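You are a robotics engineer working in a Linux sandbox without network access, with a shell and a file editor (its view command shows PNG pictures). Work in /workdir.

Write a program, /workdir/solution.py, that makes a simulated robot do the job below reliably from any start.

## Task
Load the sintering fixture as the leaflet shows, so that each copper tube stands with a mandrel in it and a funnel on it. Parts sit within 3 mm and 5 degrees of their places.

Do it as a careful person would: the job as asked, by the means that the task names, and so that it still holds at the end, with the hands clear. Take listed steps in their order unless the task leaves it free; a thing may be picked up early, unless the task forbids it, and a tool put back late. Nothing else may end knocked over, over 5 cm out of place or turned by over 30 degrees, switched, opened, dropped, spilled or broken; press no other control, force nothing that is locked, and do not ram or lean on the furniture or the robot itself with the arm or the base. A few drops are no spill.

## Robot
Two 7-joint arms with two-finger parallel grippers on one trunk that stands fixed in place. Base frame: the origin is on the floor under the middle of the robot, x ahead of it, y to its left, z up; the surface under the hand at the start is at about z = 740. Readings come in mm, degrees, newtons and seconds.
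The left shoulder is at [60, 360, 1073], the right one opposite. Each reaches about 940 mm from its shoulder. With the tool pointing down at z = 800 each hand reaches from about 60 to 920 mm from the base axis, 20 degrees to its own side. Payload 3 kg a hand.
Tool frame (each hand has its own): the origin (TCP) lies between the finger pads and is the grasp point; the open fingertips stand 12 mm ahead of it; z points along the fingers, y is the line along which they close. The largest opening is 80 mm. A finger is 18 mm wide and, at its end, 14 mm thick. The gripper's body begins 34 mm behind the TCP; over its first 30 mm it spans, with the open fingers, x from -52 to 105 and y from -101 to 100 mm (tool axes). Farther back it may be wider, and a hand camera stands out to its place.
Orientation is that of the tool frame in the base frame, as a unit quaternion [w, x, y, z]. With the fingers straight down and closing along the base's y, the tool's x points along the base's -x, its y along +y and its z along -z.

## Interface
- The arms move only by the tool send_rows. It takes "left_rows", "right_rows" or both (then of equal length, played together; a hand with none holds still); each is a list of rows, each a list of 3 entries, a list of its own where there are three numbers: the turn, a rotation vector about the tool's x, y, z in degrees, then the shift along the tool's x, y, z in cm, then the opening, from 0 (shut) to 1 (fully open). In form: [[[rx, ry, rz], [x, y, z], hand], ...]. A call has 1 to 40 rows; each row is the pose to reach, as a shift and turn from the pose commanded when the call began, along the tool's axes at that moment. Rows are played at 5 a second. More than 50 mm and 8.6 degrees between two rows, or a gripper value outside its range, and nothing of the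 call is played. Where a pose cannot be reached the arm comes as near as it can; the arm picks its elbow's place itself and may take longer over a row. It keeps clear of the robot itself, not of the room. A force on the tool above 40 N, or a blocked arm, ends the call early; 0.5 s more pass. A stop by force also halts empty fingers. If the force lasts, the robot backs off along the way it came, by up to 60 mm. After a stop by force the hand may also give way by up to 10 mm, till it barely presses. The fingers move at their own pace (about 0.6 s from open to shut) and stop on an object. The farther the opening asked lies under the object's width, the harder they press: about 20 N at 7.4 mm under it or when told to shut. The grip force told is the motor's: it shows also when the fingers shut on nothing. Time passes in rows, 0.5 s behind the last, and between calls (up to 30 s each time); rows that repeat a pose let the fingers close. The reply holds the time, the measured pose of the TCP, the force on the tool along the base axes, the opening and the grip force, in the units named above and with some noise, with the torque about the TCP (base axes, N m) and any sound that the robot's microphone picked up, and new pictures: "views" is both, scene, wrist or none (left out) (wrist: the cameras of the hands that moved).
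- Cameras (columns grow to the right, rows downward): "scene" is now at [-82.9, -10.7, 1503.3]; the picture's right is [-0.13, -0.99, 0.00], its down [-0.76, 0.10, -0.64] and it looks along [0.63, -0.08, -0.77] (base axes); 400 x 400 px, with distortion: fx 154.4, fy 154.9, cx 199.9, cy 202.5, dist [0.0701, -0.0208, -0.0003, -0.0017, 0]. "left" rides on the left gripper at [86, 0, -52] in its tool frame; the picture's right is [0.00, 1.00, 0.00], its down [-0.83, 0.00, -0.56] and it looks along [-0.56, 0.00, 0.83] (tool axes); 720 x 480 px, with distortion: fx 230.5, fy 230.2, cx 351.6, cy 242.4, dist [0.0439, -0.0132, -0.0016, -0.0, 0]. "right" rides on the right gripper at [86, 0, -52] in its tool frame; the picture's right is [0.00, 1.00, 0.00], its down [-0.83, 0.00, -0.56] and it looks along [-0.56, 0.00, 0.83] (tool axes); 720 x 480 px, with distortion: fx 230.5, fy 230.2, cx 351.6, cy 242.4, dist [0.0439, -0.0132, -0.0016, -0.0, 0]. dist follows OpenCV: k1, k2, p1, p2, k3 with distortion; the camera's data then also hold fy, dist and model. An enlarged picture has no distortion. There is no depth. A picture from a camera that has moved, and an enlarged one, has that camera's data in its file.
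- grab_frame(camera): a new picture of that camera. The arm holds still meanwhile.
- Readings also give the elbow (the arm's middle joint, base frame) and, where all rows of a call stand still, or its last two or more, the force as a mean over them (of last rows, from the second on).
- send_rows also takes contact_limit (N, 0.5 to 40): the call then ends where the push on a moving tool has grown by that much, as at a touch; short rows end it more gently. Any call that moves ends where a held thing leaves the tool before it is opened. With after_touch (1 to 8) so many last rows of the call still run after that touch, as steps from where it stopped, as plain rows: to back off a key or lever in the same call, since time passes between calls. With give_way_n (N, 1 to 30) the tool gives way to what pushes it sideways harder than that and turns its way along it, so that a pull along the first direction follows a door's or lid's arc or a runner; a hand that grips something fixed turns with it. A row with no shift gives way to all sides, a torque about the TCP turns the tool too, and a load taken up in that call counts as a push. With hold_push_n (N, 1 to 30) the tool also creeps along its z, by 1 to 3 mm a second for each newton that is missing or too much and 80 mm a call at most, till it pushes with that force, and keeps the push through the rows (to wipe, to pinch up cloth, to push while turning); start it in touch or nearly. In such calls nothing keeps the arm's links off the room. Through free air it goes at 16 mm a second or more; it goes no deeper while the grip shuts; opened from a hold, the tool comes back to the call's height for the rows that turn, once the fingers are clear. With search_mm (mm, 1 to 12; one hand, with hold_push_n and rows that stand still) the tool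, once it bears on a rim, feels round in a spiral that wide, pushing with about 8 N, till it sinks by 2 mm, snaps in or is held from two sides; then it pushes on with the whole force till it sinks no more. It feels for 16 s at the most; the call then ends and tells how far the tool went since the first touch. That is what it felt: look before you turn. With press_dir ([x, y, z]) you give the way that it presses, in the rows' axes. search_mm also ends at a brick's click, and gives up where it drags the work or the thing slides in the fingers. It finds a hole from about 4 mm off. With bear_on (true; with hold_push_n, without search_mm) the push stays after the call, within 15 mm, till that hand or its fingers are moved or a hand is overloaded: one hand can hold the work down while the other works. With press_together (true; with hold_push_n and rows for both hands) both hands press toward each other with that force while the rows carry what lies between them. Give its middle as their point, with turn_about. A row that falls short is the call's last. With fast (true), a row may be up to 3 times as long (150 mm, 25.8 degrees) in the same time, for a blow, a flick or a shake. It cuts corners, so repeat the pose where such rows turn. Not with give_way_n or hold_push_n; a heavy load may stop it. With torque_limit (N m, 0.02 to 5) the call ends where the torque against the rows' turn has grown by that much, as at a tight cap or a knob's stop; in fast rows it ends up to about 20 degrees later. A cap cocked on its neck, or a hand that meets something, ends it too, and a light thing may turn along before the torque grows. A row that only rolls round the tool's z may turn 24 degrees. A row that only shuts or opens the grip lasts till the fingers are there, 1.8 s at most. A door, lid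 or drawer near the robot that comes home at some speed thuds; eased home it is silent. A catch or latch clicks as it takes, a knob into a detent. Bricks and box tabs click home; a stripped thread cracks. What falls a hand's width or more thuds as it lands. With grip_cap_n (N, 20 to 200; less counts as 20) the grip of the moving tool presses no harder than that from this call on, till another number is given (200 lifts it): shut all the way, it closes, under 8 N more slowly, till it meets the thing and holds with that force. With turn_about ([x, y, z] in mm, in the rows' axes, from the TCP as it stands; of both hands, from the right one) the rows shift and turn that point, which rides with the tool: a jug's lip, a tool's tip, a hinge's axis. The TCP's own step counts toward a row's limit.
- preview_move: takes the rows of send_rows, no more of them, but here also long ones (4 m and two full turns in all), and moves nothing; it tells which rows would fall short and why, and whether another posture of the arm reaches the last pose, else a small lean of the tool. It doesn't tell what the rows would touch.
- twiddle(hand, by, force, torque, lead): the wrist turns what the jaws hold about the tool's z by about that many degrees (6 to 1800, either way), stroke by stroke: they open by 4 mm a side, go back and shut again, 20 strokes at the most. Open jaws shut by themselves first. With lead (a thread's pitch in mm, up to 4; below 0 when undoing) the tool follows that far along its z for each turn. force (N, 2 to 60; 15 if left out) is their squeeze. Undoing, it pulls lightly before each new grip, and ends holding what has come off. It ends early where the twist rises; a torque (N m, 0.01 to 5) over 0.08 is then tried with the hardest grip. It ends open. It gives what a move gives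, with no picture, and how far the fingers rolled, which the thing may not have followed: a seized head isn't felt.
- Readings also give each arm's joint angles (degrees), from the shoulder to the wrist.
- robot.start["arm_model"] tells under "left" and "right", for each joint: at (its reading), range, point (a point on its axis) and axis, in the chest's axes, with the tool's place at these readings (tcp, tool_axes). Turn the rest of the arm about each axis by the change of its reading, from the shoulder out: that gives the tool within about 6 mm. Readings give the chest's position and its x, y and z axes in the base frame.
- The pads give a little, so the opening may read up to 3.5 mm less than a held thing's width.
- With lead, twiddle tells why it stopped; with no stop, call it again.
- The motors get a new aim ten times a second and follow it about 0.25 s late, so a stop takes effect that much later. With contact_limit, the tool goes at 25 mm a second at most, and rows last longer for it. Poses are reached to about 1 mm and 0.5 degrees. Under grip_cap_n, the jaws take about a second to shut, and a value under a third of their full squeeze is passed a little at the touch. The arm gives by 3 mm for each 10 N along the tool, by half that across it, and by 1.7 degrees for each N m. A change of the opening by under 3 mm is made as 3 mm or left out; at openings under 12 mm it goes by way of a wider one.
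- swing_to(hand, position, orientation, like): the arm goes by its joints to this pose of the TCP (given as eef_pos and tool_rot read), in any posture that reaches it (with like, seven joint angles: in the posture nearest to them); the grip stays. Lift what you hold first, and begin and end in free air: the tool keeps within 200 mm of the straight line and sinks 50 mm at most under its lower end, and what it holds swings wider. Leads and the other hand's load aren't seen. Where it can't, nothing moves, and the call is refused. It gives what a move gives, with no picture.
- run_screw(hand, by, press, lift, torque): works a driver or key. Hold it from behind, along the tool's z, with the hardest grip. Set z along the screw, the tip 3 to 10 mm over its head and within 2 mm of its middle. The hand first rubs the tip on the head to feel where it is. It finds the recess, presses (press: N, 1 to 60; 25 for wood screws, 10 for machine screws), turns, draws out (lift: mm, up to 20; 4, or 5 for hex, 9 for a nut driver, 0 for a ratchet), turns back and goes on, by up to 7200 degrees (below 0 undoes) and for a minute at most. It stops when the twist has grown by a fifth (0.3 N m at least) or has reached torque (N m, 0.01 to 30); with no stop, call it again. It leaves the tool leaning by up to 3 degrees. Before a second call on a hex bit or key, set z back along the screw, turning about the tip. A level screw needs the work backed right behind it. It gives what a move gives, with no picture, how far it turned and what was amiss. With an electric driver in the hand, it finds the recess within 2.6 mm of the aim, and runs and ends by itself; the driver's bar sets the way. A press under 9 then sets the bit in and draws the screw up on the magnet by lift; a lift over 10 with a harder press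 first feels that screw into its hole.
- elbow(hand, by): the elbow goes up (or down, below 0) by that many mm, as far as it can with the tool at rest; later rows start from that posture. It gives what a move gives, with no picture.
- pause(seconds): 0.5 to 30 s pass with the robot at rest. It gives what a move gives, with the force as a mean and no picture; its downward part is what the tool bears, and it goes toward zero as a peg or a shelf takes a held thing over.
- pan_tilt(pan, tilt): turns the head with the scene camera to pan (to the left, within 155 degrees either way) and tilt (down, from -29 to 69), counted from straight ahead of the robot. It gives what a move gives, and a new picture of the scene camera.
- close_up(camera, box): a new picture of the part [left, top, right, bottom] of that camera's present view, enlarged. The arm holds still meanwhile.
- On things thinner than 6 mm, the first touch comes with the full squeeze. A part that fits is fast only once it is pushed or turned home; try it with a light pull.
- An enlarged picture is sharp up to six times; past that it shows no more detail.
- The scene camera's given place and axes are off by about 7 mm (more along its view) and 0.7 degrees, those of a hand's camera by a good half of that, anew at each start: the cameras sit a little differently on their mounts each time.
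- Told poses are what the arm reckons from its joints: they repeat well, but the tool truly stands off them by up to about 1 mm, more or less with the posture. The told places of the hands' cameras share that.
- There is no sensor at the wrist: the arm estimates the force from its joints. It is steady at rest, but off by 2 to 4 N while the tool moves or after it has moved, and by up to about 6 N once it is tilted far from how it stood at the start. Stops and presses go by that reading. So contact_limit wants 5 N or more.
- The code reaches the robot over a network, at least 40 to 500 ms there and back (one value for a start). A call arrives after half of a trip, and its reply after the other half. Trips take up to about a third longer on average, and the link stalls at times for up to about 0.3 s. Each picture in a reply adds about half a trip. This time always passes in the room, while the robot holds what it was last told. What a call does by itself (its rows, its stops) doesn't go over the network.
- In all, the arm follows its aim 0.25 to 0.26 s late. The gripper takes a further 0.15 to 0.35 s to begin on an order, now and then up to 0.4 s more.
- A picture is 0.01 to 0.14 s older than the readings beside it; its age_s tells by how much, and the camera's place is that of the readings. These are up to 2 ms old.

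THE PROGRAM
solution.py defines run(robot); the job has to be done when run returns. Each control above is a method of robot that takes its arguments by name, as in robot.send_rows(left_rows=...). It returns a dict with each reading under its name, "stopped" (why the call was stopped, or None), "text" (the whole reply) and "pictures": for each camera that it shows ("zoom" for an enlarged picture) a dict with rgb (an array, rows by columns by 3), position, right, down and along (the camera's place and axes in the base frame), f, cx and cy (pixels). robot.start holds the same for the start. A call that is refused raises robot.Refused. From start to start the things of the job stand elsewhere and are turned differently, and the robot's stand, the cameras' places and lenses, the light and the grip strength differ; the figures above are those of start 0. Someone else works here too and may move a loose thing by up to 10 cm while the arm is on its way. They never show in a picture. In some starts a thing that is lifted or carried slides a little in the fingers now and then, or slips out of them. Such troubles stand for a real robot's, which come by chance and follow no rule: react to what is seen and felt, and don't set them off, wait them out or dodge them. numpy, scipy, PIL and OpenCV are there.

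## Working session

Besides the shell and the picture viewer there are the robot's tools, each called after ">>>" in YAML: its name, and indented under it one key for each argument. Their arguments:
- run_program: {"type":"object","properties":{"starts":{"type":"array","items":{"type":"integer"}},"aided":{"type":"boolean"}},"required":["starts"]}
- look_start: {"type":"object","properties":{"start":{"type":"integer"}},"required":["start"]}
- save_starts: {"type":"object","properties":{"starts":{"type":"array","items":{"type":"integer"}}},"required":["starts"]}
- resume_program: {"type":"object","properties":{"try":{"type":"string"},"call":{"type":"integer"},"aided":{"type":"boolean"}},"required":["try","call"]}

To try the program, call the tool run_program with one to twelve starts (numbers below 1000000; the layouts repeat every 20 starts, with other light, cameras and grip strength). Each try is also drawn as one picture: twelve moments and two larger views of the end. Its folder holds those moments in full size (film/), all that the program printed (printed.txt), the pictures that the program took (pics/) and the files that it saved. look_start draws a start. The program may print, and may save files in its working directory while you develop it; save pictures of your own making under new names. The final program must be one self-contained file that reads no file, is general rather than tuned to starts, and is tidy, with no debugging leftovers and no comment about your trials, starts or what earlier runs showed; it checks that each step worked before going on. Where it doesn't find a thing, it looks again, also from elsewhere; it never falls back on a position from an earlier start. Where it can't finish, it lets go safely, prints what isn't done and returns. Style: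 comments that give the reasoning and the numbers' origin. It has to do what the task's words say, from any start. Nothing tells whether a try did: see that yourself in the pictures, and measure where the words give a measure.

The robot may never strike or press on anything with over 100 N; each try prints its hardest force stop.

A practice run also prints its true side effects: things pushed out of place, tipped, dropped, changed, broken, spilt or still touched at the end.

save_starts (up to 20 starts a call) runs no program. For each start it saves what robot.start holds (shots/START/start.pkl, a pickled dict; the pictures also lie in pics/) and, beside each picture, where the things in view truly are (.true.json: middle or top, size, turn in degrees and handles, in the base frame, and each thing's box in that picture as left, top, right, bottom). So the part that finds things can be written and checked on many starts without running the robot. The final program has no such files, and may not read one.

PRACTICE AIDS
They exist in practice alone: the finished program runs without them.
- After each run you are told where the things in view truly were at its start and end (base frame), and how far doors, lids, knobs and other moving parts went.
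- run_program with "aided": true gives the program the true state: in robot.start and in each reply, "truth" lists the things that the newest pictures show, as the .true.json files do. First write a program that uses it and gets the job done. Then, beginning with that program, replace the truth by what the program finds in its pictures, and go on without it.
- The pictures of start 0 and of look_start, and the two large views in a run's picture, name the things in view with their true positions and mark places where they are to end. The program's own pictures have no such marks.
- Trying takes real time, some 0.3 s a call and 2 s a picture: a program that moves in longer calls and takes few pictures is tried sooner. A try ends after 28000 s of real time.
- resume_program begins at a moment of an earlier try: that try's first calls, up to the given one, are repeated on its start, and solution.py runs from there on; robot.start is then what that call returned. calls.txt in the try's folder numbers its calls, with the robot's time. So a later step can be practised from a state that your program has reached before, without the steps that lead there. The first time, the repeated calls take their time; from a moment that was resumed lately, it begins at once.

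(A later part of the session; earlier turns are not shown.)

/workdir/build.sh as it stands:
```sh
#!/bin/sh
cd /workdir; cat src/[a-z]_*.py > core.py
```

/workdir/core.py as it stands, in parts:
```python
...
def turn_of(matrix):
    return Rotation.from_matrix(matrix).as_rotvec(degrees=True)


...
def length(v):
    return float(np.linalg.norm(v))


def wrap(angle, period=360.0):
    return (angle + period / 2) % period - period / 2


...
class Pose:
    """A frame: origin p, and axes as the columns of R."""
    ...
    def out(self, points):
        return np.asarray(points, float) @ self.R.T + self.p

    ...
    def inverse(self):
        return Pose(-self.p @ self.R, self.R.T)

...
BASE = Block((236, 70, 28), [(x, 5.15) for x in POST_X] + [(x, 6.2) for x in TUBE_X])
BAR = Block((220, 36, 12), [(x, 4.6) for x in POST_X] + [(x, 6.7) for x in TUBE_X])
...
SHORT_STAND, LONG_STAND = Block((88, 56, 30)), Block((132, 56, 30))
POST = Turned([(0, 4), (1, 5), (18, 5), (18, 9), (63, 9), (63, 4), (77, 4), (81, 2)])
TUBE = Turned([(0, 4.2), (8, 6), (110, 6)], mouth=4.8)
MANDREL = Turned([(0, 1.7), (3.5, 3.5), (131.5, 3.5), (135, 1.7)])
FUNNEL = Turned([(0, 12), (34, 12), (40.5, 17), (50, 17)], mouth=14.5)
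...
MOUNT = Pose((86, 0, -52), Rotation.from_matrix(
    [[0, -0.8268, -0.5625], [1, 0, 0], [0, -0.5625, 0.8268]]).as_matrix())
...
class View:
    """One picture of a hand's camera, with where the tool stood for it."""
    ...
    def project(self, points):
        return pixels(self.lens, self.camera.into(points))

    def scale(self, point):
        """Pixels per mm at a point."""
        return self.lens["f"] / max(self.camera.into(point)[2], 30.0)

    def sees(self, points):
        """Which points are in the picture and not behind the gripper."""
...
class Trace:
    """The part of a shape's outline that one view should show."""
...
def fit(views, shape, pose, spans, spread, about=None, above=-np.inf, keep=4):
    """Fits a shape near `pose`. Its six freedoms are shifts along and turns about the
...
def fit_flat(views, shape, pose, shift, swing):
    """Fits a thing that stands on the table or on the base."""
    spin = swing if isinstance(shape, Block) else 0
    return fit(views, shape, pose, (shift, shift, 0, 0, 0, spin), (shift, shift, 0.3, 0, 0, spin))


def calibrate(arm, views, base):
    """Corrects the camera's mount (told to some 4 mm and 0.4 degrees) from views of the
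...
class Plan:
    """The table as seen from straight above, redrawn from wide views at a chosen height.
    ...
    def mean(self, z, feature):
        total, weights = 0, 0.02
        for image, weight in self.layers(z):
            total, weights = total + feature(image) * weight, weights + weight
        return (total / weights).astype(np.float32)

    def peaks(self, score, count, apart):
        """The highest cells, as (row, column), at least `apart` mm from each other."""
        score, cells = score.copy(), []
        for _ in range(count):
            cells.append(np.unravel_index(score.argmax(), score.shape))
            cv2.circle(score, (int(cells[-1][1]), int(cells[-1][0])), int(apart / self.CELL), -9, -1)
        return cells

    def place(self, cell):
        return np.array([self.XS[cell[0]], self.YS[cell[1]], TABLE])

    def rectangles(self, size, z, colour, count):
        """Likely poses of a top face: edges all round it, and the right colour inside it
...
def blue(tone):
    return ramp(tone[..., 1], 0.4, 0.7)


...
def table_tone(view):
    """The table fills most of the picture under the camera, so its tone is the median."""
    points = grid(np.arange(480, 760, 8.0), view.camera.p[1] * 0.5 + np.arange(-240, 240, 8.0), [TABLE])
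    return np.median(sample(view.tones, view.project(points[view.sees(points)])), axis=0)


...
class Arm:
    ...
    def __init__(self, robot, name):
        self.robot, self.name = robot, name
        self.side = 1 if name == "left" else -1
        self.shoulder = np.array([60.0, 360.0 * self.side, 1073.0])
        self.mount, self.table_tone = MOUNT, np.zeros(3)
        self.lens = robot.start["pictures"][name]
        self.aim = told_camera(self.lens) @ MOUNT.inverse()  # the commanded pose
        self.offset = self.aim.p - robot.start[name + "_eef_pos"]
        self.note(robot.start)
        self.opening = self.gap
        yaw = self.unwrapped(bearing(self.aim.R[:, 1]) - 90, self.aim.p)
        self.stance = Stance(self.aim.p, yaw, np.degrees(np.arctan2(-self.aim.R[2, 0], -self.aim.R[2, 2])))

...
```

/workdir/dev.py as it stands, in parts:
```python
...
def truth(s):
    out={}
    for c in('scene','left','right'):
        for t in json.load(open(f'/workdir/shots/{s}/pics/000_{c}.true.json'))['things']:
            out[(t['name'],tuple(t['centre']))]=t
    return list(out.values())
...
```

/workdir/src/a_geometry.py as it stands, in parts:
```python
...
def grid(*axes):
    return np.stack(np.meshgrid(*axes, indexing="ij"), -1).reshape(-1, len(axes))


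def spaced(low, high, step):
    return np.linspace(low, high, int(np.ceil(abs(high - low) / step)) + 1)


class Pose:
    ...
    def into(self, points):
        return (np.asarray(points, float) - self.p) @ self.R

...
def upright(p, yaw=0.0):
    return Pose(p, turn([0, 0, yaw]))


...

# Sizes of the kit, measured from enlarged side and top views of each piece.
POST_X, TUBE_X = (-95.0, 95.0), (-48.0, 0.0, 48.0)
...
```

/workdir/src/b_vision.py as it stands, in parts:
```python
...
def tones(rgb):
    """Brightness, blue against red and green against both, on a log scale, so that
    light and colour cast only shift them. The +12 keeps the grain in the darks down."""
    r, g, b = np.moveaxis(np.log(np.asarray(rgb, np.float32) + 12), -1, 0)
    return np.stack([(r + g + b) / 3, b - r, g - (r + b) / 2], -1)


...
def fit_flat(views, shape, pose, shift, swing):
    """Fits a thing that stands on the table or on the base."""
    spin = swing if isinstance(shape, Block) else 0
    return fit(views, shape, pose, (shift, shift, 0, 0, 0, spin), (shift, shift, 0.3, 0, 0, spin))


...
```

View /workdir/start0/pics/000_scene.png

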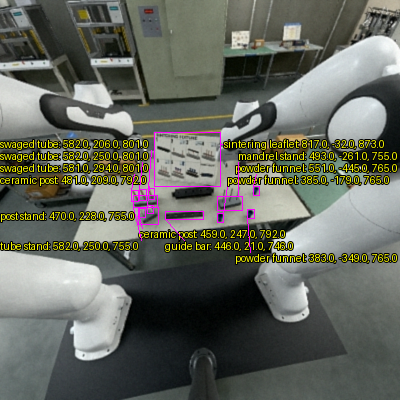

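View /workdir/start0/pics/000_left.png

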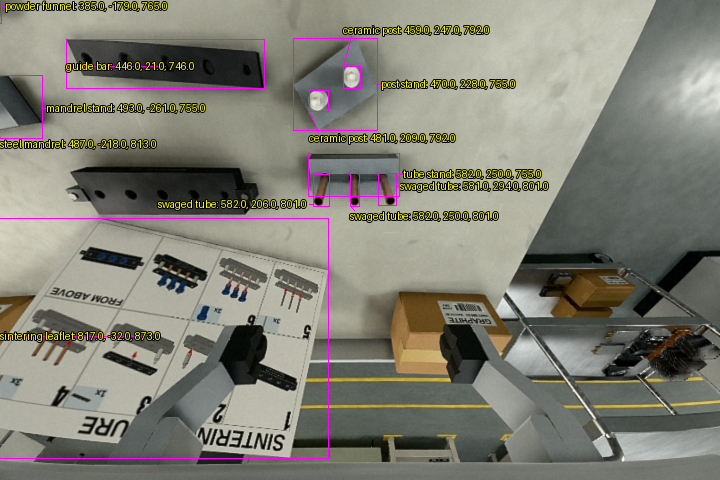

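```bash
cd /workdir && sed -i 's/        self.opening = self.gap$/        self.opening = min(self.gap, 80.0)/' src/d_arm.py && sh build.sh && cat > ds.py <<'EOF'
import pickle,dev,time
from core import *
np.set_printoptions(precision=2,suppress=True,linewidth=200)
class A:
    def __init__(s,name): s.name=name; s.mount=MOUNT; s.gap=80; s.table_tone=np.zeros(3)
SET=(2,3,6,7,9,10,12,13,14)
def load(s,run='008'):
    L=pickle.load(open(f'/workdir/runs/{run}_start{s}/log.pkl','rb')); arms={h:A(h) for h in('left','right')}; out=[]
    for h,tag,gap,pic,eef in L:
        arms[h].gap=gap; v=View(pic,arms[h]); v.tag=tag; v.eef=eef; out.append(v)
    for v in out[:2]: v.arm.table_tone=table_tone(v)
    return arms,out
def draw(v,items,scale=1):
    im=cv2.resize(v.lens['rgb'][:,:,::-1],None,fx=scale,fy=scale,interpolation=cv2.INTER_CUBIC)
    for shape,pose in items:
        t=Trace(v,shape,pose,-1e9)
        for u in t.uv: cv2.circle(im,tuple(np.rint(((u+.5)*scale-.5)*16).astype(int).tolist()),12,(0,0,255),-1,cv2.LINE_AA,4)
    return im
EOF
cat > t2.py <<'EOF'
from ds import *
res={}
for s in SET:
    arms,V=load(s); wide=V[:2]
    c=Plan(wide).rectangles(BASE.size,768,black,6)
    fits=[max((fit_flat([v],BASE,p,12,4) for v in wide),key=lambda f:f.support) for p,_ in c]
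    base=max(fits,key=lambda f:f.support).pose
    for h,a in arms.items():
        t=time.time(); cal=[v for v in V if v.arm is a and v.tag=='cal']
        b=calibrate(a,cal,base)
        if b is None: print(s,h,'FAIL'); continue
        d=MOUNT.inverse()@a.mount
        fs=[fit([v],BASE,b,(0,)*6,(3,3,0,0,0,1)) for v in cal]
        print(s,h,b.p,round(b.yaw,2),d.p,turn_of(d.R),'sup',np.array([f.support for f in fs]),'dev',np.array([length(f.pose.p-b.p) for f in fs]),round(time.time()-t,1))
        res[s,h]=(a.mount.p,a.mount.R,b.p,b.yaw)
pickle.dump(res,open('cal.pkl','wb'))
EOF
python t2.py
```

```text
2 left [ 660.63 -149.56  739.85] 89.88 [-1.55  1.43 -2.91] [ 0.   -0.06  0.19] sup [0.85 0.83 0.87 0.88 0.87 0.88] dev [0.1  0.22 0.1  0.17 0.22 0.3 ] 1.0
2 right [ 661.01 -150.63  739.6 ] 89.9 [-0.16 -0.82  1.06] [ 0.02 -0.11 -0.  ] sup [0.84 0.83 0.81 0.81 0.83 0.82] dev [0.19 0.19 0.03 0.21 0.26 0.23] 0.9
3 left [661.34 -48.99 739.89] 90.02 [ 1.38 -5.34 -3.17] [-0.06  0.13  0.28] sup [0.81 0.81 0.82 0.83 0.76 0.82] dev [0.05 0.09 0.17 0.04 0.21 0.09] 0.9
3 right [660.95 -50.86 740.55] 89.89 [2.73 1.09 0.78] [-0.34 -0.22  0.19] sup [0.77 0.81 0.77 0.84 0.85 0.83] dev [0.09 0.25 0.32 0.18 0.08 0.06] 0.9
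6 left [660.86 -53.49 739.59] 89.92 [3.39 1.81 1.74] [0.16 0.3  0.7 ] sup [0.85 0.82 0.83 0.86 0.86 0.88] dev [0.15 0.28 0.17 0.18 0.04 0.21] 1.0
6 right [659.38 -50.83 739.69] 90.06 [1.25 0.17 9.02] [-0.13 -0.17  0.25] sup [0.86 0.89 0.85 0.89 0.88 0.89] dev [0.09 0.06 0.02 0.08 0.05 0.07] 1.0
7 left [709.8   50.77 739.85] 89.98 [-3.76 -1.89 -2.06] [0.05 0.35 0.13] sup [0.81 0.83 0.83 0.85 0.86 0.84] dev [0.07 0.17 0.37 0.15 0.23 0.34] 1.0
7 right [710.81  49.69 739.29] 90.01 [3.25 1.82 1.98] [ 0.03 -0.32  0.25] sup [0.88 0.91 0.87 0.88 0.88 0.89] dev [0.04 0.16 0.19 0.17 0.14 0.37] 0.9
9 left [712.29 -50.05 739.93] 90.01 [1.47 1.82 7.89] [0.02 0.04 0.34] sup [0.81 0.8  0.8  0.83 0.84 0.83] dev [0.13 0.75 0.07 0.11 0.15 0.19] 1.1
9 right [709.82 -51.1  738.57] 90.06 [ 3.03 -1.78  8.16] [-0.13  0.24  0.07] sup [0.78 0.86 0.84 0.88 0.86 0.87] dev [0.16 0.06 0.04 0.16 0.34 0.1 ] 1.1
10 left [561.1   50.64 738.66] 89.88 [-3.18 -1.69  7.76] [0.07 0.02 0.17] sup [0.86 0.87 0.86 0.86 0.88 0.88] dev [0.03 0.05 0.01 0.12 0.05 0.2 ] 1.0
10 right [560.6   49.25 739.73] 90.0 [ 5.35 -0.34 -4.16] [ 0.   -0.42 -0.06] sup [0.89 0.88 0.86 0.88 0.72 0.88] dev [0.09 0.19 0.07 0.23 0.12 0.15] 0.9
12 left [709.97  -0.18 739.21] 89.91 [ 1.31  4.13 -1.35] [-0.14 -0.26  0.33] sup [0.73 0.76 0.76 0.78 0.77 0.75] dev [0.14 0.05 0.33 0.1  0.24 0.37] 1.0
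12 right [710.86   1.18 739.18] 90.14 [1.8  1.18 2.13] [ 0.26 -0.64 -0.38] sup [0.79 0.84 0.8  0.86 0.85 0.85] dev [0.26 0.05 0.09 0.07 0.06 0.26] 0.9
13 left [710.19 -48.55 740.06] 90.13 [-2.59  4.64 -7.44] [-0.11  0.09 -0.1 ] sup [0.85 0.84 0.83 0.86 0.88 0.87] dev [0.16 0.38 0.12 0.22 0.07 0.21] 0.9
13 right [710.92 -50.17 739.99] 90.01 [ 4.2  -0.97 -2.11] [-0.1  -0.07 -0.27] sup [0.87 0.9  0.87 0.88 0.87 0.88] dev [0.05 0.08 0.18 0.11 0.08 0.25] 0.9
14 left [610.47 -52.26 741.49] 90.11 [-1.51 -0.23 -9.2 ] [ 0.21 -0.01 -0.23] sup [0.79 0.79 0.83 0.83 0.69 0.83] dev [0.05 0.53 0.34 0.18 0.36 0.27] 1.0
14 right [609.83 -49.   740.49] 90.13 [-2.19  3.44 -7.15] [-0.44 -0.28  0.01] sup [0.79 0.8  0.79 0.84 0.8  0.81] dev [0.19 0.26 0.03 0.38 0.61 0.52] 1.0
```

```bash
cd /workdir && cat > t3.py <<'EOF'
from ds import *
cal=pickle.load(open('cal.pkl','rb'))
ims=[]
for s in (6,9,13,14):
    arms,V=load(s)
    for v in V:
        if v.tag!='fingers': continue
        a=v.arm; p,R,_,_=cal[s,a.name]; a.mount=Pose(p,R)
        im=v.lens['rgb'][:,:,::-1].copy()
        for P,Q in(((9,0,12),(9,0,-11)),((9,-14,12),(9,14,12)),((-9,0,12),(9,0,12)),((9,-14,12),(9,-14,-11)),((9,14,12),(9,14,-11))):
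            u=v.project(v.tool.out(np.linspace(P,Q,12)))
            for q in u: cv2.circle(im,tuple(np.rint(q*16).astype(int).tolist()),16,(0,0,255),-1,cv2.LINE_AA,4)
        c=v.project(v.tool.out([9,0,4])).astype(int); print(im.shape,c,v.scale(v.tool.p))
        ims.append(cv2.resize(cv2.getRectSubPix(im,(240,200),(float(c[0]),float(c[1]))),None,fx=1.6,fy=1.6))
cv2.imwrite('v.png',np.vstack([np.hstack(ims[:4]),np.hstack(ims[4:])]))
EOF
python t3.py
```

```text
(482, 720, 3) [329 129] 8.628803760275746
(482, 720, 3) [351 164] 9.367720463681556
(482, 720, 3) [347 146] 9.253868222863655
(482, 720, 3) [328 179] 9.271379431747036
(482, 720, 3) [379  77] 7.810469139823649
(482, 720, 3) [324 136] 8.254466818863628
(482, 720, 3) [371 115] 7.691131775335899
(482, 720, 3) [381  82] 7.816692791942652
```

View /workdir/v.png

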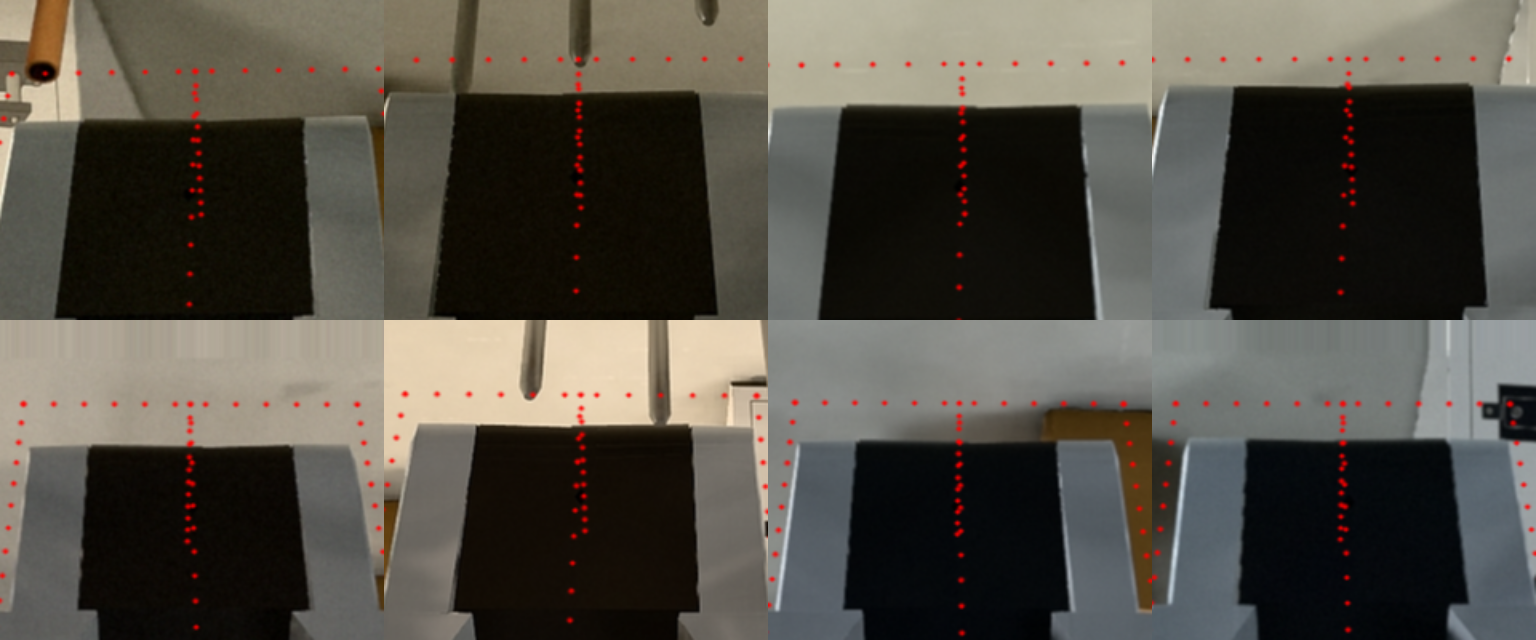

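```bash
cd /workdir && cat runs/007_start0/printed.txt | tail -40 | cut -c1-220; python - <<'EOF'
import dev
for s in (0,3): 
    for t in dev.truth(s): print(s,{k:v for k,v in t.items() if k!='box'})
EOF
```

```text
left [480.4 209.7 806.1] err [-0.6  0.7  0.1] F [-0.6  0.8  0.1] 32.2  []
post 17.9
left [ 610.1 -143.6  804.2] err [-0.3  0.   0. ] F [0.2 0.  1.8] 17.9 stopped in row 3 (left hand):  []
left [458.4 247.7 806. ] err [-0.6  0.7  0. ] F [0.  0.2 0.7] 32.0  []
post 17.9
left [609.5  46.8 803.8] err [-0.9  0.4  0. ] F [-1.4  0.6  1.9] 17.9 stopped in row 3 (left hand):  []
left [445.9  20.7 764.3] err [-0.1 -0.3  0. ] F [-1.8  1.3  2.9] 49.9 stopped in row 1 (left hand):  []
bar 0.0
left [610.1 -48.1 799.7] err [-0.3  0.5 -0.3] F [-1.7 -0.4 -0.3] 0.0  []
left [581.6 206.6 840.1] err [-0.4  0.6  0.1] F [-0.5 -0.6  1. ] 26.2  []
tube 12.0
left [610.3 -96.7 842. ] err [-0.1 -0.1  0. ] F [1.  0.2 0.9] 12.0 stopped in row 4 (left hand):  []
left [581.6 250.1 839.9] err [-0.4  0.1 -0.1] F [ 0.7 -0.1  1.3] 25.9  []
tube 11.7
left [610.3 -48.7 841.7] err [-0.1 -0.1  0. ] F [-0.4  1.6 -0.2] 12.0 stopped in row 4 (left hand):  []
left [580.8 294.4 840.7] err [-0.2  0.4  0.7] F [-0.4 -0.5  1.9] 25.9  []
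tube 12.0
left [ 6.103e+02 -2.000e-01  8.419e+02] err [-0.1  0.4  0. ] F [ 0.2 -1.9  1.3] 12.0 stopped in row 4 (left hand):  []
right [ 487.6 -218.2  864.3] err [ 0.6 -0.2 -0.7] F [ 0.9 -0.8  0.7] 21.1  []
mandrel 7.2
right [ 6.107e+02 -5.000e-01  8.744e+02] err [0.3 0.1 0. ] F [-0.2 -1.  -1.7] 7.2 stopped in row 4 (right hand): []
right [ 493.7 -261.4  864.8] err [ 0.7 -0.4 -0.2] F [-1.1 -0.5  1.2] 21.1  []
mandrel 6.7
right [611.  -49.1 874.8] err [ 0.6 -0.5  0. ] F [-1.1 -0.1  0.3] 7.2 stopped in row 4 (right hand): []
right [ 498.  -305.3  865.2] err [-0.  -0.3  0.2] F [-1.3 -0.7 -1.5] 21.1  []
mandrel 7.2
right [610.7 -96.9 875.2] err [ 0.3 -0.3  0. ] F [ 0.8 -1.3  0. ] 7.2 stopped in row 4 (right hand): []
right [ 385.1 -179.7  783.9] err [ 0.1 -0.7 -0.1] F [-0.8 -1.4  0. ] 48.2  []
funnel 33.4
right [ 6.11e+02 -8.00e-01  8.60e+02] err [ 0.6 -0.2  0. ] F [-0.4 -0.6 -0.9] 33.4  []
right [ 383.2 -349.2  784.3] err [ 0.2 -0.2  0.3] F [ 0.5 -1.3  1. ] 48.3  []
funnel 33.9
right [611.1 -49.4 868.4] err [ 0.7 -0.8  0. ] F [-0.2  0.4 -0.8] 33.9 stopped in row 3 (right hand): []
right [ 551.1 -445.2  784.2] err [ 0.1 -0.2  0.2] F [-1.5  0.2  0.2] 48.0  []
funnel 33.4
right [610.5 -97.1 860.5] err [ 0.1 -0.5  0.5] F [-0.2 -0.8  0.8] 33.4  []
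0 {'name': 'ceramic post', 'centre': [459.0, 247.0, 792.0], 'size': [18.0, 18.0, 81.0], 'yaw': -61.0, 'tilt': 0, 'foot_top_z': [752.0, 833.0]}
0 {'name': 'ceramic post', 'centre': [481.0, 209.0, 792.0], 'size': [18.0, 18.0, 81.0], 'yaw': -61.0, 'tilt': 0, 'foot_top_z': [752.0, 833.0]}
0 {'name': 'guide bar', 'centre': [446.0, 21.0, 746.0], 'size': [220.0, 36.0, 12.0], 'yaw': -93.0, 'tilt': 0, 'foot_top_z': [740.0, 752.0]}
0 {'name': 'swaged tube', 'centre': [581.0, 294.0, 801.0], 'size': [12.0, 12.0, 110.0], 'yaw': -90.0, 'tilt': 0, 'foot_top_z': [746.0, 856.0]}
0 {'name': 'swaged tube', 'centre': [582.0, 250.0, 801.0], 'size': [12.0, 12.0, 110.0], 'yaw': -90.0, 'tilt': 0, 'foot_top_z': [746.0, 856.0]}
0 {'name': 'swaged tube', 'centre': [582.0, 206.0, 801.0], 'size': [12.0, 12.0, 110.0], 'yaw': -90.0, 'tilt': 0, 'foot_top_z': [746.0, 856.0]}
0 {'name': 'steel mandrel', 'centre': [487.0, -218.0, 813.0], 'size': [7.0, 7.0, 135.0], 'yaw': -83.0, 'tilt': 0, 'foot_top_z': [746.0, 881.0]}
0 {'name': 'steel mandrel', 'centre': [493.0, -261.0, 813.0], 'size': [7.0, 7.0, 135.0], 'yaw': -83.0, 'tilt': 0, 'foot_top_z': [746.0, 881.0]}
0 {'name': 'steel mandrel', 'centre': [498.0, -305.0, 813.0], 'size': [7.0, 7.0, 135.0], 'yaw': -83.0, 'tilt': 0, 'foot_top_z': [746.0, 881.0]}
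0 {'name': 'powder funnel', 'centre': [385.0, -179.0, 765.0], 'size': [34.0, 34.0, 50.0], 'yaw': 0.0, 'tilt': 0, 'foot_top_z': [740.0, 790.0]}
0 {'name': 'powder funnel', 'centre': [551.0, -445.0, 765.0], 'size': [34.0, 34.0, 50.0], 'yaw': 131.0, 'tilt': 0, 'foot_top_z': [740.0, 790.0]}
0 {'name': 'powder funnel', 'centre': [383.0, -349.0, 765.0], 'size': [34.0, 34.0, 50.0], 'yaw': 141.0, 'tilt': 0, 'foot_top_z': [740.0, 790.0]}
0 {'name': 'mandrel stand', 'centre': [493.0, -261.0, 755.0], 'size': [132.0, 56.0, 30.0], 'yaw': -83.0, 'tilt': 0, 'foot_top_z': [740.0, 770.0]}
0 {'name': 'tube stand', 'centre': [582.0, 250.0, 755.0], 'size': [132.0, 56.0, 30.0], 'yaw': -90.0, 'tilt': 0, 'foot_top_z': [740.0, 770.0]}
0 {'name': 'post stand', 'centre': [470.0, 228.0, 755.0], 'size': [88.0, 56.0, 30.0], 'yaw': -61.0, 'tilt': 0, 'foot_top_z': [740.0, 770.0]}
0 {'name': 'sintering leaflet', 'centre': [817.0, -32.0, 873.0], 'size': [420.0, 193.0, 265.0], 'yaw': -108.0, 'tilt': 0, 'foot_top_z': [740.0, 1005.0]}
3 {'name': 'ceramic post', 'centre': [505.0, 152.0, 792.0], 'size': [18.0, 18.0, 81.0], 'yaw': -99.0, 'tilt': 0, 'foot_top_z': [752.0, 833.0]}
3 {'name': 'ceramic post', 'centre': [498.0, 109.0, 792.0], 'size': [18.0, 18.0, 81.0], 'yaw': -99.0, 'tilt': 0, 'foot_top_z': [752.0, 833.0]}
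3 {'name': 'guide bar', 'centre': [757.0, 1.0, 746.0], 'size': [220.0, 36.0, 12.0], 'yaw': 90.0, 'tilt': 0, 'foot_top_z': [740.0, 752.0]}
3 {'name': 'swaged tube', 'centre': [722.0, 271.0, 801.0], 'size': [12.0, 12.0, 110.0], 'yaw': -120.0, 'tilt': 0, 'foot_top_z': [746.0, 856.0]}
3 {'name': 'swaged tube', 'centre': [700.0, 233.0, 801.0], 'size': [12.0, 12.0, 110.0], 'yaw': -120.0, 'tilt': 0, 'foot_top_z': [746.0, 856.0]}
3 {'name': 'swaged tube', 'centre': [678.0, 195.0, 801.0], 'size': [12.0, 12.0, 110.0], 'yaw': -120.0, 'tilt': 0, 'foot_top_z': [746.0, 856.0]}
3 {'name': 'steel mandrel', 'centre': [568.0, -207.0, 813.0], 'size': [7.0, 7.0, 135.0], 'yaw': -97.0, 'tilt': 0, 'foot_top_z': [746.0, 881.0]}
3 {'name': 'steel mandrel', 'centre': [563.0, -251.0, 813.0], 'size': [7.0, 7.0, 135.0], 'yaw': -97.0, 'tilt': 0, 'foot_top_z': [746.0, 881.0]}
3 {'name': 'steel mandrel', 'centre': [558.0, -295.0, 813.0], 'size': [7.0, 7.0, 135.0], 'yaw': -97.0, 'tilt': 0, 'foot_top_z': [746.0, 881.0]}
3 {'name': 'powder funnel', 'centre': [608.0, 53.0, 765.0], 'size': [34.0, 34.0, 50.0], 'yaw': 38.0, 'tilt': 0, 'foot_top_z': [740.0, 790.0]}
3 {'name': 'powder funnel', 'centre': [560.0, -49.0, 765.0], 'size': [34.0, 34.0, 50.0], 'yaw': -138.0, 'tilt': 0, 'foot_top_z': [740.0, 790.0]}
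3 {'name': 'powder funnel', 'centre': [618.0, -404.0, 765.0], 'size': [34.0, 34.0, 50.0], 'yaw': -4.0, 'tilt': 0, 'foot_top_z': [740.0, 790.0]}
3 {'name': 'post stand', 'centre': [502.0, 131.0, 755.0], 'size': [88.0, 56.0, 30.0], 'yaw': -99.0, 'tilt': 0, 'foot_top_z': [740.0, 770.0]}
3 {'name': 'tube stand', 'centre': [700.0, 233.0, 755.0], 'size': [132.0, 56.0, 30.0], 'yaw': -120.0, 'tilt': 0, 'foot_top_z': [740.0, 770.0]}
3 {'name': 'mandrel stand', 'centre': [563.0, -251.0, 755.0], 'size': [132.0, 56.0, 30.0], 'yaw': -97.0, 'tilt': 0, 'foot_top_z': [740.0, 770.0]}
```

```bash
cd /workdir && cat > t4.py <<'EOF'
from ds import *
arms,V=load(3)
W=[v for v in V if v.tag=='wide']
ims=[cv2.resize(v.lens['rgb'][:,:,::-1],(540,360),interpolation=cv2.INTER_AREA) for v in W]
ims=ims[:9]
cv2.imwrite('v.png',np.vstack([np.hstack(ims[i:i+3]) for i in(0,3,6)]))
print(len(W))
EOF
python t4.py
```

```text
10
```

View /workdir/v.png

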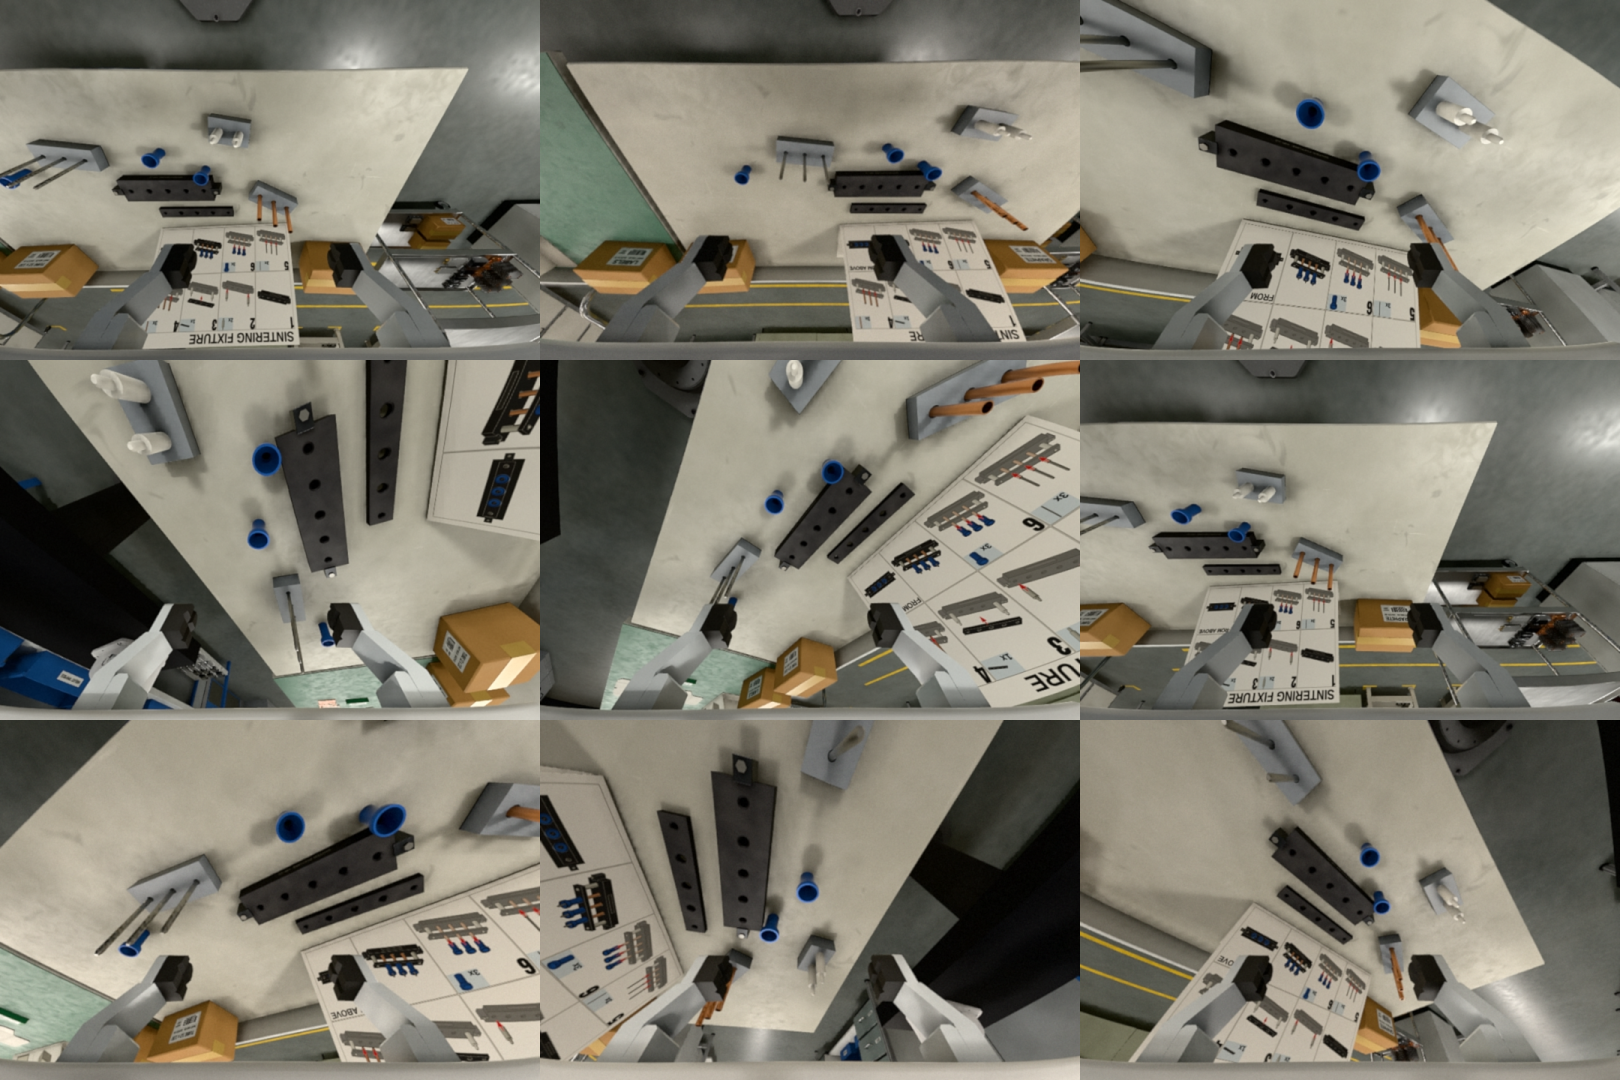

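```bash
cd /workdir && python - <<'EOF'
s=open('src/a_geometry.py').read()
s=s.replace('''# Sizes of the kit,''','''class Group:
    """Shapes that stand together, each as (shape, pose, height under which it is hidden)."""

    def __init__(self, members):
        self.members = members

    def outline(self, eye):
        rows = []
        for shape, pose, above in self.members:
            points, tangents, weights = shape.outline(pose.into(eye))
            row = np.c_[pose.out(points), tangents @ pose.R.T, weights]
            rows.append(row[row[:, 2] >= above])
        rows = np.vstack(rows)
        return rows[:, :3], rows[:, 3:6], rows[:, 6]


class Leaflet:
    """An A3 sheet that stands on its long edge and leans back along y by 28 degrees."""

    WIDTH, SLOPE = 420, 298
    RISE = np.array([0, np.sin(np.radians(28)), np.cos(np.radians(28))])

    def __init__(self):
        self.skin = self.points(grid(spaced(-220, 220, 10), spaced(0, self.SLOPE + 10, 10))) - [0, 5, 0]

    def points(self, uv):
        return uv[:, :1] * [1, 0, 0] + uv[:, 1:] * self.RISE

    def outline(self, eye):
        sides = grid([-self.WIDTH / 2, self.WIDTH / 2], spaced(5, self.SLOPE - 5, 5))
        top = grid(spaced(5 - self.WIDTH / 2, self.WIDTH / 2 - 5, 5), [self.SLOPE])
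        tangents = np.vstack([np.tile(self.RISE, (len(sides), 1)), np.tile([1.0, 0, 0], (len(top), 1))])
        return self.points(np.vstack([sides, top])), tangents, np.ones(len(tangents))


# Sizes of the kit,''')
s+='LEAFLET = Leaflet()\n'
open('src/a_geometry.py','w').write(s)
s=open('src/b_vision.py').read()
s=s.replace("spin = swing if isinstance(shape, Block) else 0","spin = 0 if isinstance(shape, Turned) else swing")
open('src/b_vision.py','w').write(s)
EOF
sh build.sh; cat > t5.py <<'EOF'
from ds import *
cal=pickle.load(open('cal.pkl','rb'))
def find_leaflet(views,base):
    us,vs=np.arange(-480,480,5.0),np.arange(15,285,5.0)
    local=LEAFLET.points(grid(us,vs))
    def tex(view):
        g=view.tones[...,0]; d=cv2.GaussianBlur(g,(0,0),1.5)-cv2.GaussianBlur(g,(0,0),6)
        d=np.tanh(d/0.15)
        return d
    texs=[tex(v) for v in views]
    best=[]
    for yaw in np.arange(-120,-59,4.0):
        for back in np.arange(40,330,8.0):
            pose=upright(base.p+[back,0,0],yaw); P=pose.out(local)
            tot=0;sq=0;n=0
            for v,t in zip(views,texs):
                uv=np.clip(v.project(P),-9,9999).astype(np.float32)
                x=cv2.remap(t*v.free,uv.reshape(len(us),len(vs),2),None,cv2.INTER_LINEAR)
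                tot=tot+x; sq=sq+x*x
            c=np.convolve((tot*tot-sq).sum(1),np.ones(80),'same')
            best.append((c.max(),upright(pose.out([us[c.argmax()],0,0]),yaw)))
    best.sort(key=lambda b:-b[0])
    return best
for s in SET:
    arms,V=load(s)
    for h,a in arms.items(): a.mount=Pose(*cal[s,h][:2])
    base=upright(cal[s,'left'][2],cal[s,'left'][3])
    W=[v for v in V if v.tag=='wide']
    for v in W:
        v.free=np.ones((480,720),np.float32); v.free[440:]=0
    t=time.time(); b=find_leaflet(W,base); p=b[0][1]; t1=time.time()
    f=fit_flat(W,LEAFLET,p,25,4)
    T=[x for x in dev.truth(s) if 'leaf' in x['name']][0]; tp=upright([*T['centre'][:2],740],T['yaw'])
    print(s,round(b[0][0]),round(b[20][0]),tp.into(p.p),round(p.yaw-T['yaw'],1),'fit',tp.into(f.pose.p),round(f.pose.yaw-T['yaw'],1),round(f.support,2),round(t1-t,1),round(time.time()-t1,1),'back',(tp.out([0,-96,0])-base.p)[:2],T['yaw'])
EOF
python t5.py
```

```text
Traceback (most recent call last):
  File "/workdir/t5.py", line 33, in <module>
    T=[x for x in dev.truth(s) if 'leaf' in x['name']][0]; tp=upright([*T['centre'][:2],740],T['yaw'])
      ~~~~~~~~~~~~~~~~~~~~~~~~~~~~~~~~~~~~~~~~~~~~~~~~^^^
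IndexError: list index out of range
```

```bash
cd /workdir && python - <<'EOF'
import dev
for s in range(20):
    T=dev.truth(s); print(s,len(T),[ (t['centre'],t['yaw']) for t in T if 'leaf' in t['name']])
EOF
sed -i "s/    T=\[x for x in dev.truth(s) if 'leaf' in x\['name'\]\]\[0\]/    T=([x for x in dev.truth(s) if 'leaf' in x['name']]+[dict(centre=p.p,yaw=p.yaw)])[0]/" t5.py; python t5.py
```

```text
0 16 [([817.0, -32.0, 873.0], -108.0)]
1 15 []
2 16 []
3 15 []
4 15 []
5 15 []
6 16 [([925.0, 52.0, 873.0], -77.0)]
7 13 []
8 16 []
9 15 []
10 16 [([798.0, 132.0, 873.0], -109.0)]
11 16 [([946.0, 53.0, 873.0], -100.0)]
12 16 [([926.0, -12.0, 873.0], -91.0)]
13 15 []
14 16 [([857.0, -99.0, 873.0], -94.0)]
15 15 []
16 15 []
17 16 [([959.0, 73.0, 873.0], -83.0)]
18 15 []
19 15 []
2 47815 35486 [ 0.    0.   -0.15] 0.0 fit [-30.25  -6.68  -0.15] 0.4 0.63 2.3 0.5 back [ 93.75 -59.76] -84.0
3 49880 35542 [ 0.    0.   -0.11] 0.0 fit [31.94 -2.14 -0.12] 1.3 0.56 2.1 0.7 back [ 66.65 151.56] -88.0
6 41013 30659 [-23.43 -95.94  -0.41] 1.0 fit [  1.31 -99.56  -0.45] -0.3 0.71 2.1 0.5 back [170.6   83.89] -77.0
7 54936 40375 [ 0.    0.   -0.15] 0.0 fit [14.53 -4.42 -0.17] 1.1 0.61 2.5 0.6 back [ 44.05 111.58] -88.0
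9 41229 32554 [ 0.    0.   -0.07] 0.0 fit [-14.8    0.19  -0.07] -1.2 0.64 2.4 0.5 back [ 68.34 -29.75] -96.00000000000001
10 68977 34777 [ -2.39 -93.7   -1.34] 1.0 fit [  0.68 -94.57  -1.19] 0.4 0.63 2.3 1.1 back [146.13 112.62] -109.0
12 49698 34720 [-10.15 -96.22  -0.79] -1.0 fit [ -1.69 -97.88  -0.86] -0.8 0.65 2.2 0.5 back [120.04 -10.15] -91.0
13 46372 37840 [0.   0.   0.06] 0.0 fit [-4.85 -0.37  0.07] 0.9 0.57 2.2 0.5 back [ 62.49 -41.62] -92.0
14 52179 37432 [ 14.93 -95.64   1.49] 2.0 fit [  0.76 -98.13   1.5 ] 0.1 0.55 2.0 0.5 back [150.76 -40.05] -94.0
```

```bash
cd /workdir && cat > t6.py <<'EOF'
from ds import *
cal=pickle.load(open('cal.pkl','rb'))
def loaded(stand,part,xs,z): return Group([(stand,Pose(),-1)]+[(part,Pose((x,0,z)),30) for x in xs])
G={'post stand':loaded(SHORT_STAND,POST,(-22,22),12),'tube stand':loaded(LONG_STAND,TUBE,(-44,0,44),6),'mandrel stand':loaded(LONG_STAND,MANDREL,(-44,0,44),6)}
for s in SET:
    arms,V=load(s)
    for h,a in arms.items(): a.mount=Pose(*cal[s,h][:2])
    base=upright(cal[s,'left'][2],cal[s,'left'][3])
    W=[v for v in V if v.tag=='wide']; plan=Plan(W); T=dev.truth(s)
    def near(p,name):
        d=[(length(np.array(t['centre'][:2])-p.p[:2]),wrap(p.yaw-t['yaw'],180)) for t in T if t['name']==name]
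        return np.round(min(d),0) if d else None
    def bestviews(p): return sorted([v for v in W if v.sees(p.out(grid([-30,30],[-20,20],[30]))).all()],key=lambda v:-v.scale(p.p))[:4] or W[:1]
    print('==',s)
    t=time.time()
    for name,shape,size,z,col in(('guide bar',BAR,BAR.size,752,black),('post stand',G['post stand'],SHORT_STAND.size,770,steel),('tube stand',G['tube stand'],LONG_STAND.size,770,steel),('mandrel stand',G['mandrel stand'],LONG_STAND.size,770,steel)):
        c=plan.rectangles(size,z,col,5); out=[]
        for p,sc in c:
            f=fit_flat(bestviews(p),shape,p,8,5); out.append(f'{sc:.2f}/{f.support:.2f}{near(f.pose,name)}')
        print(name[:6],*out)
    m=np.mean([plan.mean(z,lambda im:blue(im)[...,None])[...,0] for z in(752,764,776,788)],0)
    m=cv2.GaussianBlur(m,(0,0),2.5); out=[]
    for c in plan.peaks(m,5,30):
        p=upright(plan.place(c)); f=fit_flat(bestviews(p),FUNNEL,p,10,0); out.append(f'{m[c]:.2f}/{f.support:.2f}{near(f.pose,"powder funnel")[:1]}')
    print('funnel',*out,round(time.time()-t,1))
EOF
python t6.py
```

```text
== 2
guide  1.29/0.73[ 0. -0.] 0.89/0.47[12. -0.] 0.86/0.49[20. -0.] 0.77/0.56[48. -0.] 0.75/0.46[48. -0.]
post s 0.79/0.52[ 1. -0.] 0.77/0.25[590.  -9.] 0.76/0.25[633.  -8.] 0.61/0.27[209.   6.] 0.60/0.25[184.   6.]
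tube s 1.03/0.32[526. -15.] 0.88/0.54[1. 0.] 0.62/0.21[491. -15.] 0.56/0.22[211.  -6.] 0.55/0.23[189.  -7.]
mandre 1.03/0.67[1. 0.] 0.88/0.47[522.  15.] 0.62/0.43[43.  0.] 0.56/0.22[632.   9.] 0.55/0.24[611.   8.]
funnel 0.93/0.47[1.] 0.90/0.47[1.] 0.89/0.44[1.] 0.55/0.46[4.] 0.49/0.16[536.] 35.1
== 3
guide  1.25/0.77[ 2. -0.] 0.84/0.54[12. -0.] 0.82/0.54[12. -0.] 0.71/0.52[47. -0.] 0.71/0.31[488.   1.]
post s 0.81/0.23[366.   2.] 0.80/0.60[ 1. -0.] 0.71/0.21[410.   3.] 0.70/0.27[206. -21.] 0.59/0.20[185. -21.]
tube s 0.97/0.29[513.  22.] 0.84/0.51[ 1. -0.] 0.63/0.28[482.  23.] 0.62/0.32[34.  1.] 0.59/0.25[220.  21.]
mandre 0.97/0.62[ 1. -0.] 0.84/0.42[503. -23.] 0.63/0.36[15.  0.] 0.62/0.32[474. -21.] 0.59/0.23[396.  -4.]
funnel 0.94/0.60[2.] 0.94/0.47[1.] 0.90/0.44[4.] 0.43/0.21[617.] 0.38/0.00[674.] 34.1
== 6
guide  1.27/0.64[ 2. -0.] 0.83/0.51[20. -0.] 0.82/0.44[19. -0.] 0.69/0.53[49. -0.] 0.68/0.28[686.  57.]
post s 0.87/0.27[545.  22.] 0.75/0.53[ 3. -0.] 0.70/0.27[595.  22.] 0.62/0.25[529.  21.] 0.54/0.26[269.  -0.]
tube s 1.01/0.37[558.  23.] 0.76/0.45[ 2. -1.] 0.68/0.27[528.  24.] 0.63/0.23[270.  -1.] 0.60/0.21[278.  -3.]
mandre 1.01/0.75[ 2. -0.] 0.76/0.48[554. -22.] 0.68/0.52[43. -0.] 0.63/0.26[582. -22.] 0.60/0.24[543. -23.]
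funnel 0.96/0.61[2.] 0.93/0.50[2.] 0.89/0.54[1.] 0.41/0.18[33.] 0.38/0.19[29.] 33.6
== 7
guide  1.29/0.73[0. 0.] 0.84/0.46[12.  0.] 0.81/0.46[12.  0.] 0.73/0.38[634.  38.] 0.71/0.52[49.  0.]
post s 0.84/0.26None 0.71/0.51None 0.67/0.23None 0.64/0.27None 0.62/0.27None
tube s 0.99/0.33None 0.82/0.56None 0.64/0.26None 0.60/0.21None 0.59/0.17None
mandre 0.99/0.65[ 0. -0.] 0.82/0.44[495.  -0.] 0.64/0.33[35. -1.] 0.60/0.23[492.   4.] 0.59/0.19[539.  -9.]
funnel 0.97/0.60[1.] 0.95/0.57[2.] 0.93/0.52[1.] 0.57/0.15[423.] 0.51/0.41[459.] 31.2
== 9
guide  1.22/0.67[ 2. -0.] 0.94/0.50[47. -0.] 0.88/0.43[11.  0.] 0.86/0.42[20. -0.] 0.77/0.50[47. -0.]
post s 0.79/0.46[1. 1.] 0.78/0.24[440.  23.] 0.63/0.22[185.  34.] 0.62/0.28[43.  1.] 0.56/0.21[221.  33.]
tube s 0.84/0.29[385. -10.] 0.81/0.45[ 2. -0.] 0.70/0.19[193. -34.] 0.54/0.23[360. -11.] 0.54/0.18[202. -34.]
mandre 0.84/0.50[1. 0.] 0.81/0.39[384.  10.] 0.70/0.20[440. -23.] 0.54/0.26[36.  4.] 0.54/0.20[476. -23.]
funnel 0.97/0.45[1.] 0.94/0.50[2.] 0.94/0.52[3.] 0.46/0.50[1.] 0.39/0.14[31.] 33.1
== 10
guide  1.16/0.75[ 2. -0.] 0.85/0.55[ 9. -0.] 0.78/0.53[13. -0.] 0.68/0.55[50. -0.] 0.65/0.52[46. -0.]
post s 0.82/0.24[534.  16.] 0.74/0.56[1. 0.] 0.73/0.24[577.  16.] 0.63/0.26[101. -28.] 0.61/0.22[499.  17.]
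tube s 1.01/0.36[509.  42.] 0.71/0.62[1. 0.] 0.66/0.32[488.  41.] 0.57/0.21[101.  27.] 0.54/0.23[456.  46.]
mandre 1.01/0.60[1. 0.] 0.71/0.44[513. -41.] 0.66/0.40[43. -0.] 0.57/0.24[572. -14.] 0.54/0.28[57. -2.]
funnel 0.94/0.53[0.] 0.94/0.53[0.] 0.92/0.48[2.] 0.45/0.24[8.] 0.24/0.16[31.] 35.9
== 12
guide  1.16/0.72[ 1. -0.] 0.86/0.50[10. -0.] 0.76/0.50[46. -0.] 0.75/0.47[12. -0.] 0.64/0.38[67. -0.]
post s 0.71/0.22[476. -34.] 0.65/0.51[1. 0.] 0.57/0.14[964. -35.] 0.56/0.21[513. -34.] 0.52/0.22[207. -33.]
tube s 0.89/0.28[499.  -1.] 0.66/0.51[ 1. -0.] 0.53/0.19[219.  32.] 0.50/0.25[476.   1.] 0.49/0.15[977.  88.]
mandre 0.89/0.60[ 1. -0.] 0.66/0.47[495.  -0.] 0.53/0.21[510.  36.] 0.50/0.34[17. -0.] 0.49/0.15[484.  87.]
funnel 0.94/0.39[3.] 0.93/0.39[3.] 0.90/0.34[1.] 0.56/0.24[425.] 0.56/0.24[425.] 30.5
== 13
guide  1.17/0.65[ 1. -0.] 0.81/0.49[19. -0.] 0.69/0.41[12. -0.] 0.67/0.35[688.  59.] 0.67/0.52[49. -0.]
post s 0.83/0.26[576.   5.] 0.82/0.25[612.   5.] 0.70/0.52[ 1. -0.] 0.66/0.26[212.  39.] 0.65/0.27[190.  39.]
tube s 1.04/0.36[524. -34.] 0.80/0.54[2. 0.] 0.60/0.32[531. -34.] 0.56/0.25[490. -34.] 0.51/0.23[30.  0.]
mandre 1.04/0.76[ 1. -0.] 0.80/0.44[523.  33.] 0.60/0.50[44.  0.] 0.56/0.47[43.  0.] 0.51/0.27[490.  34.]
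funnel 0.96/0.56[1.] 0.94/0.51[1.] 0.91/0.53[1.] 0.38/0.18[31.] 0.38/0.25[766.] 29.3
== 14
guide  1.31/0.64[2. 1.] 0.84/0.46[18.  1.] 0.78/0.46[14.  0.] 0.72/0.46[46.  0.] 0.69/0.36[654. -43.]
post s 0.77/0.23[397.  23.] 0.76/0.56[2. 1.] 0.73/0.22[430.  22.] 0.71/0.24[139.  43.] 0.62/0.23[137.  42.]
tube s 1.00/0.25[372. -22.] 0.89/0.51[ 1. -0.] 0.57/0.22[348. -21.] 0.56/0.17[125. -42.] 0.54/0.21[413. -21.]
mandre 1.00/0.51[ 0. -0.] 0.89/0.49[381.  21.] 0.57/0.29[40. -0.] 0.56/0.19[420. -17.] 0.54/0.22[37.  0.]
funnel 0.96/0.49[1.] 0.95/0.48[1.] 0.91/0.45[1.] 0.39/0.36[3.] 0.35/0.24[291.] 32.8
```

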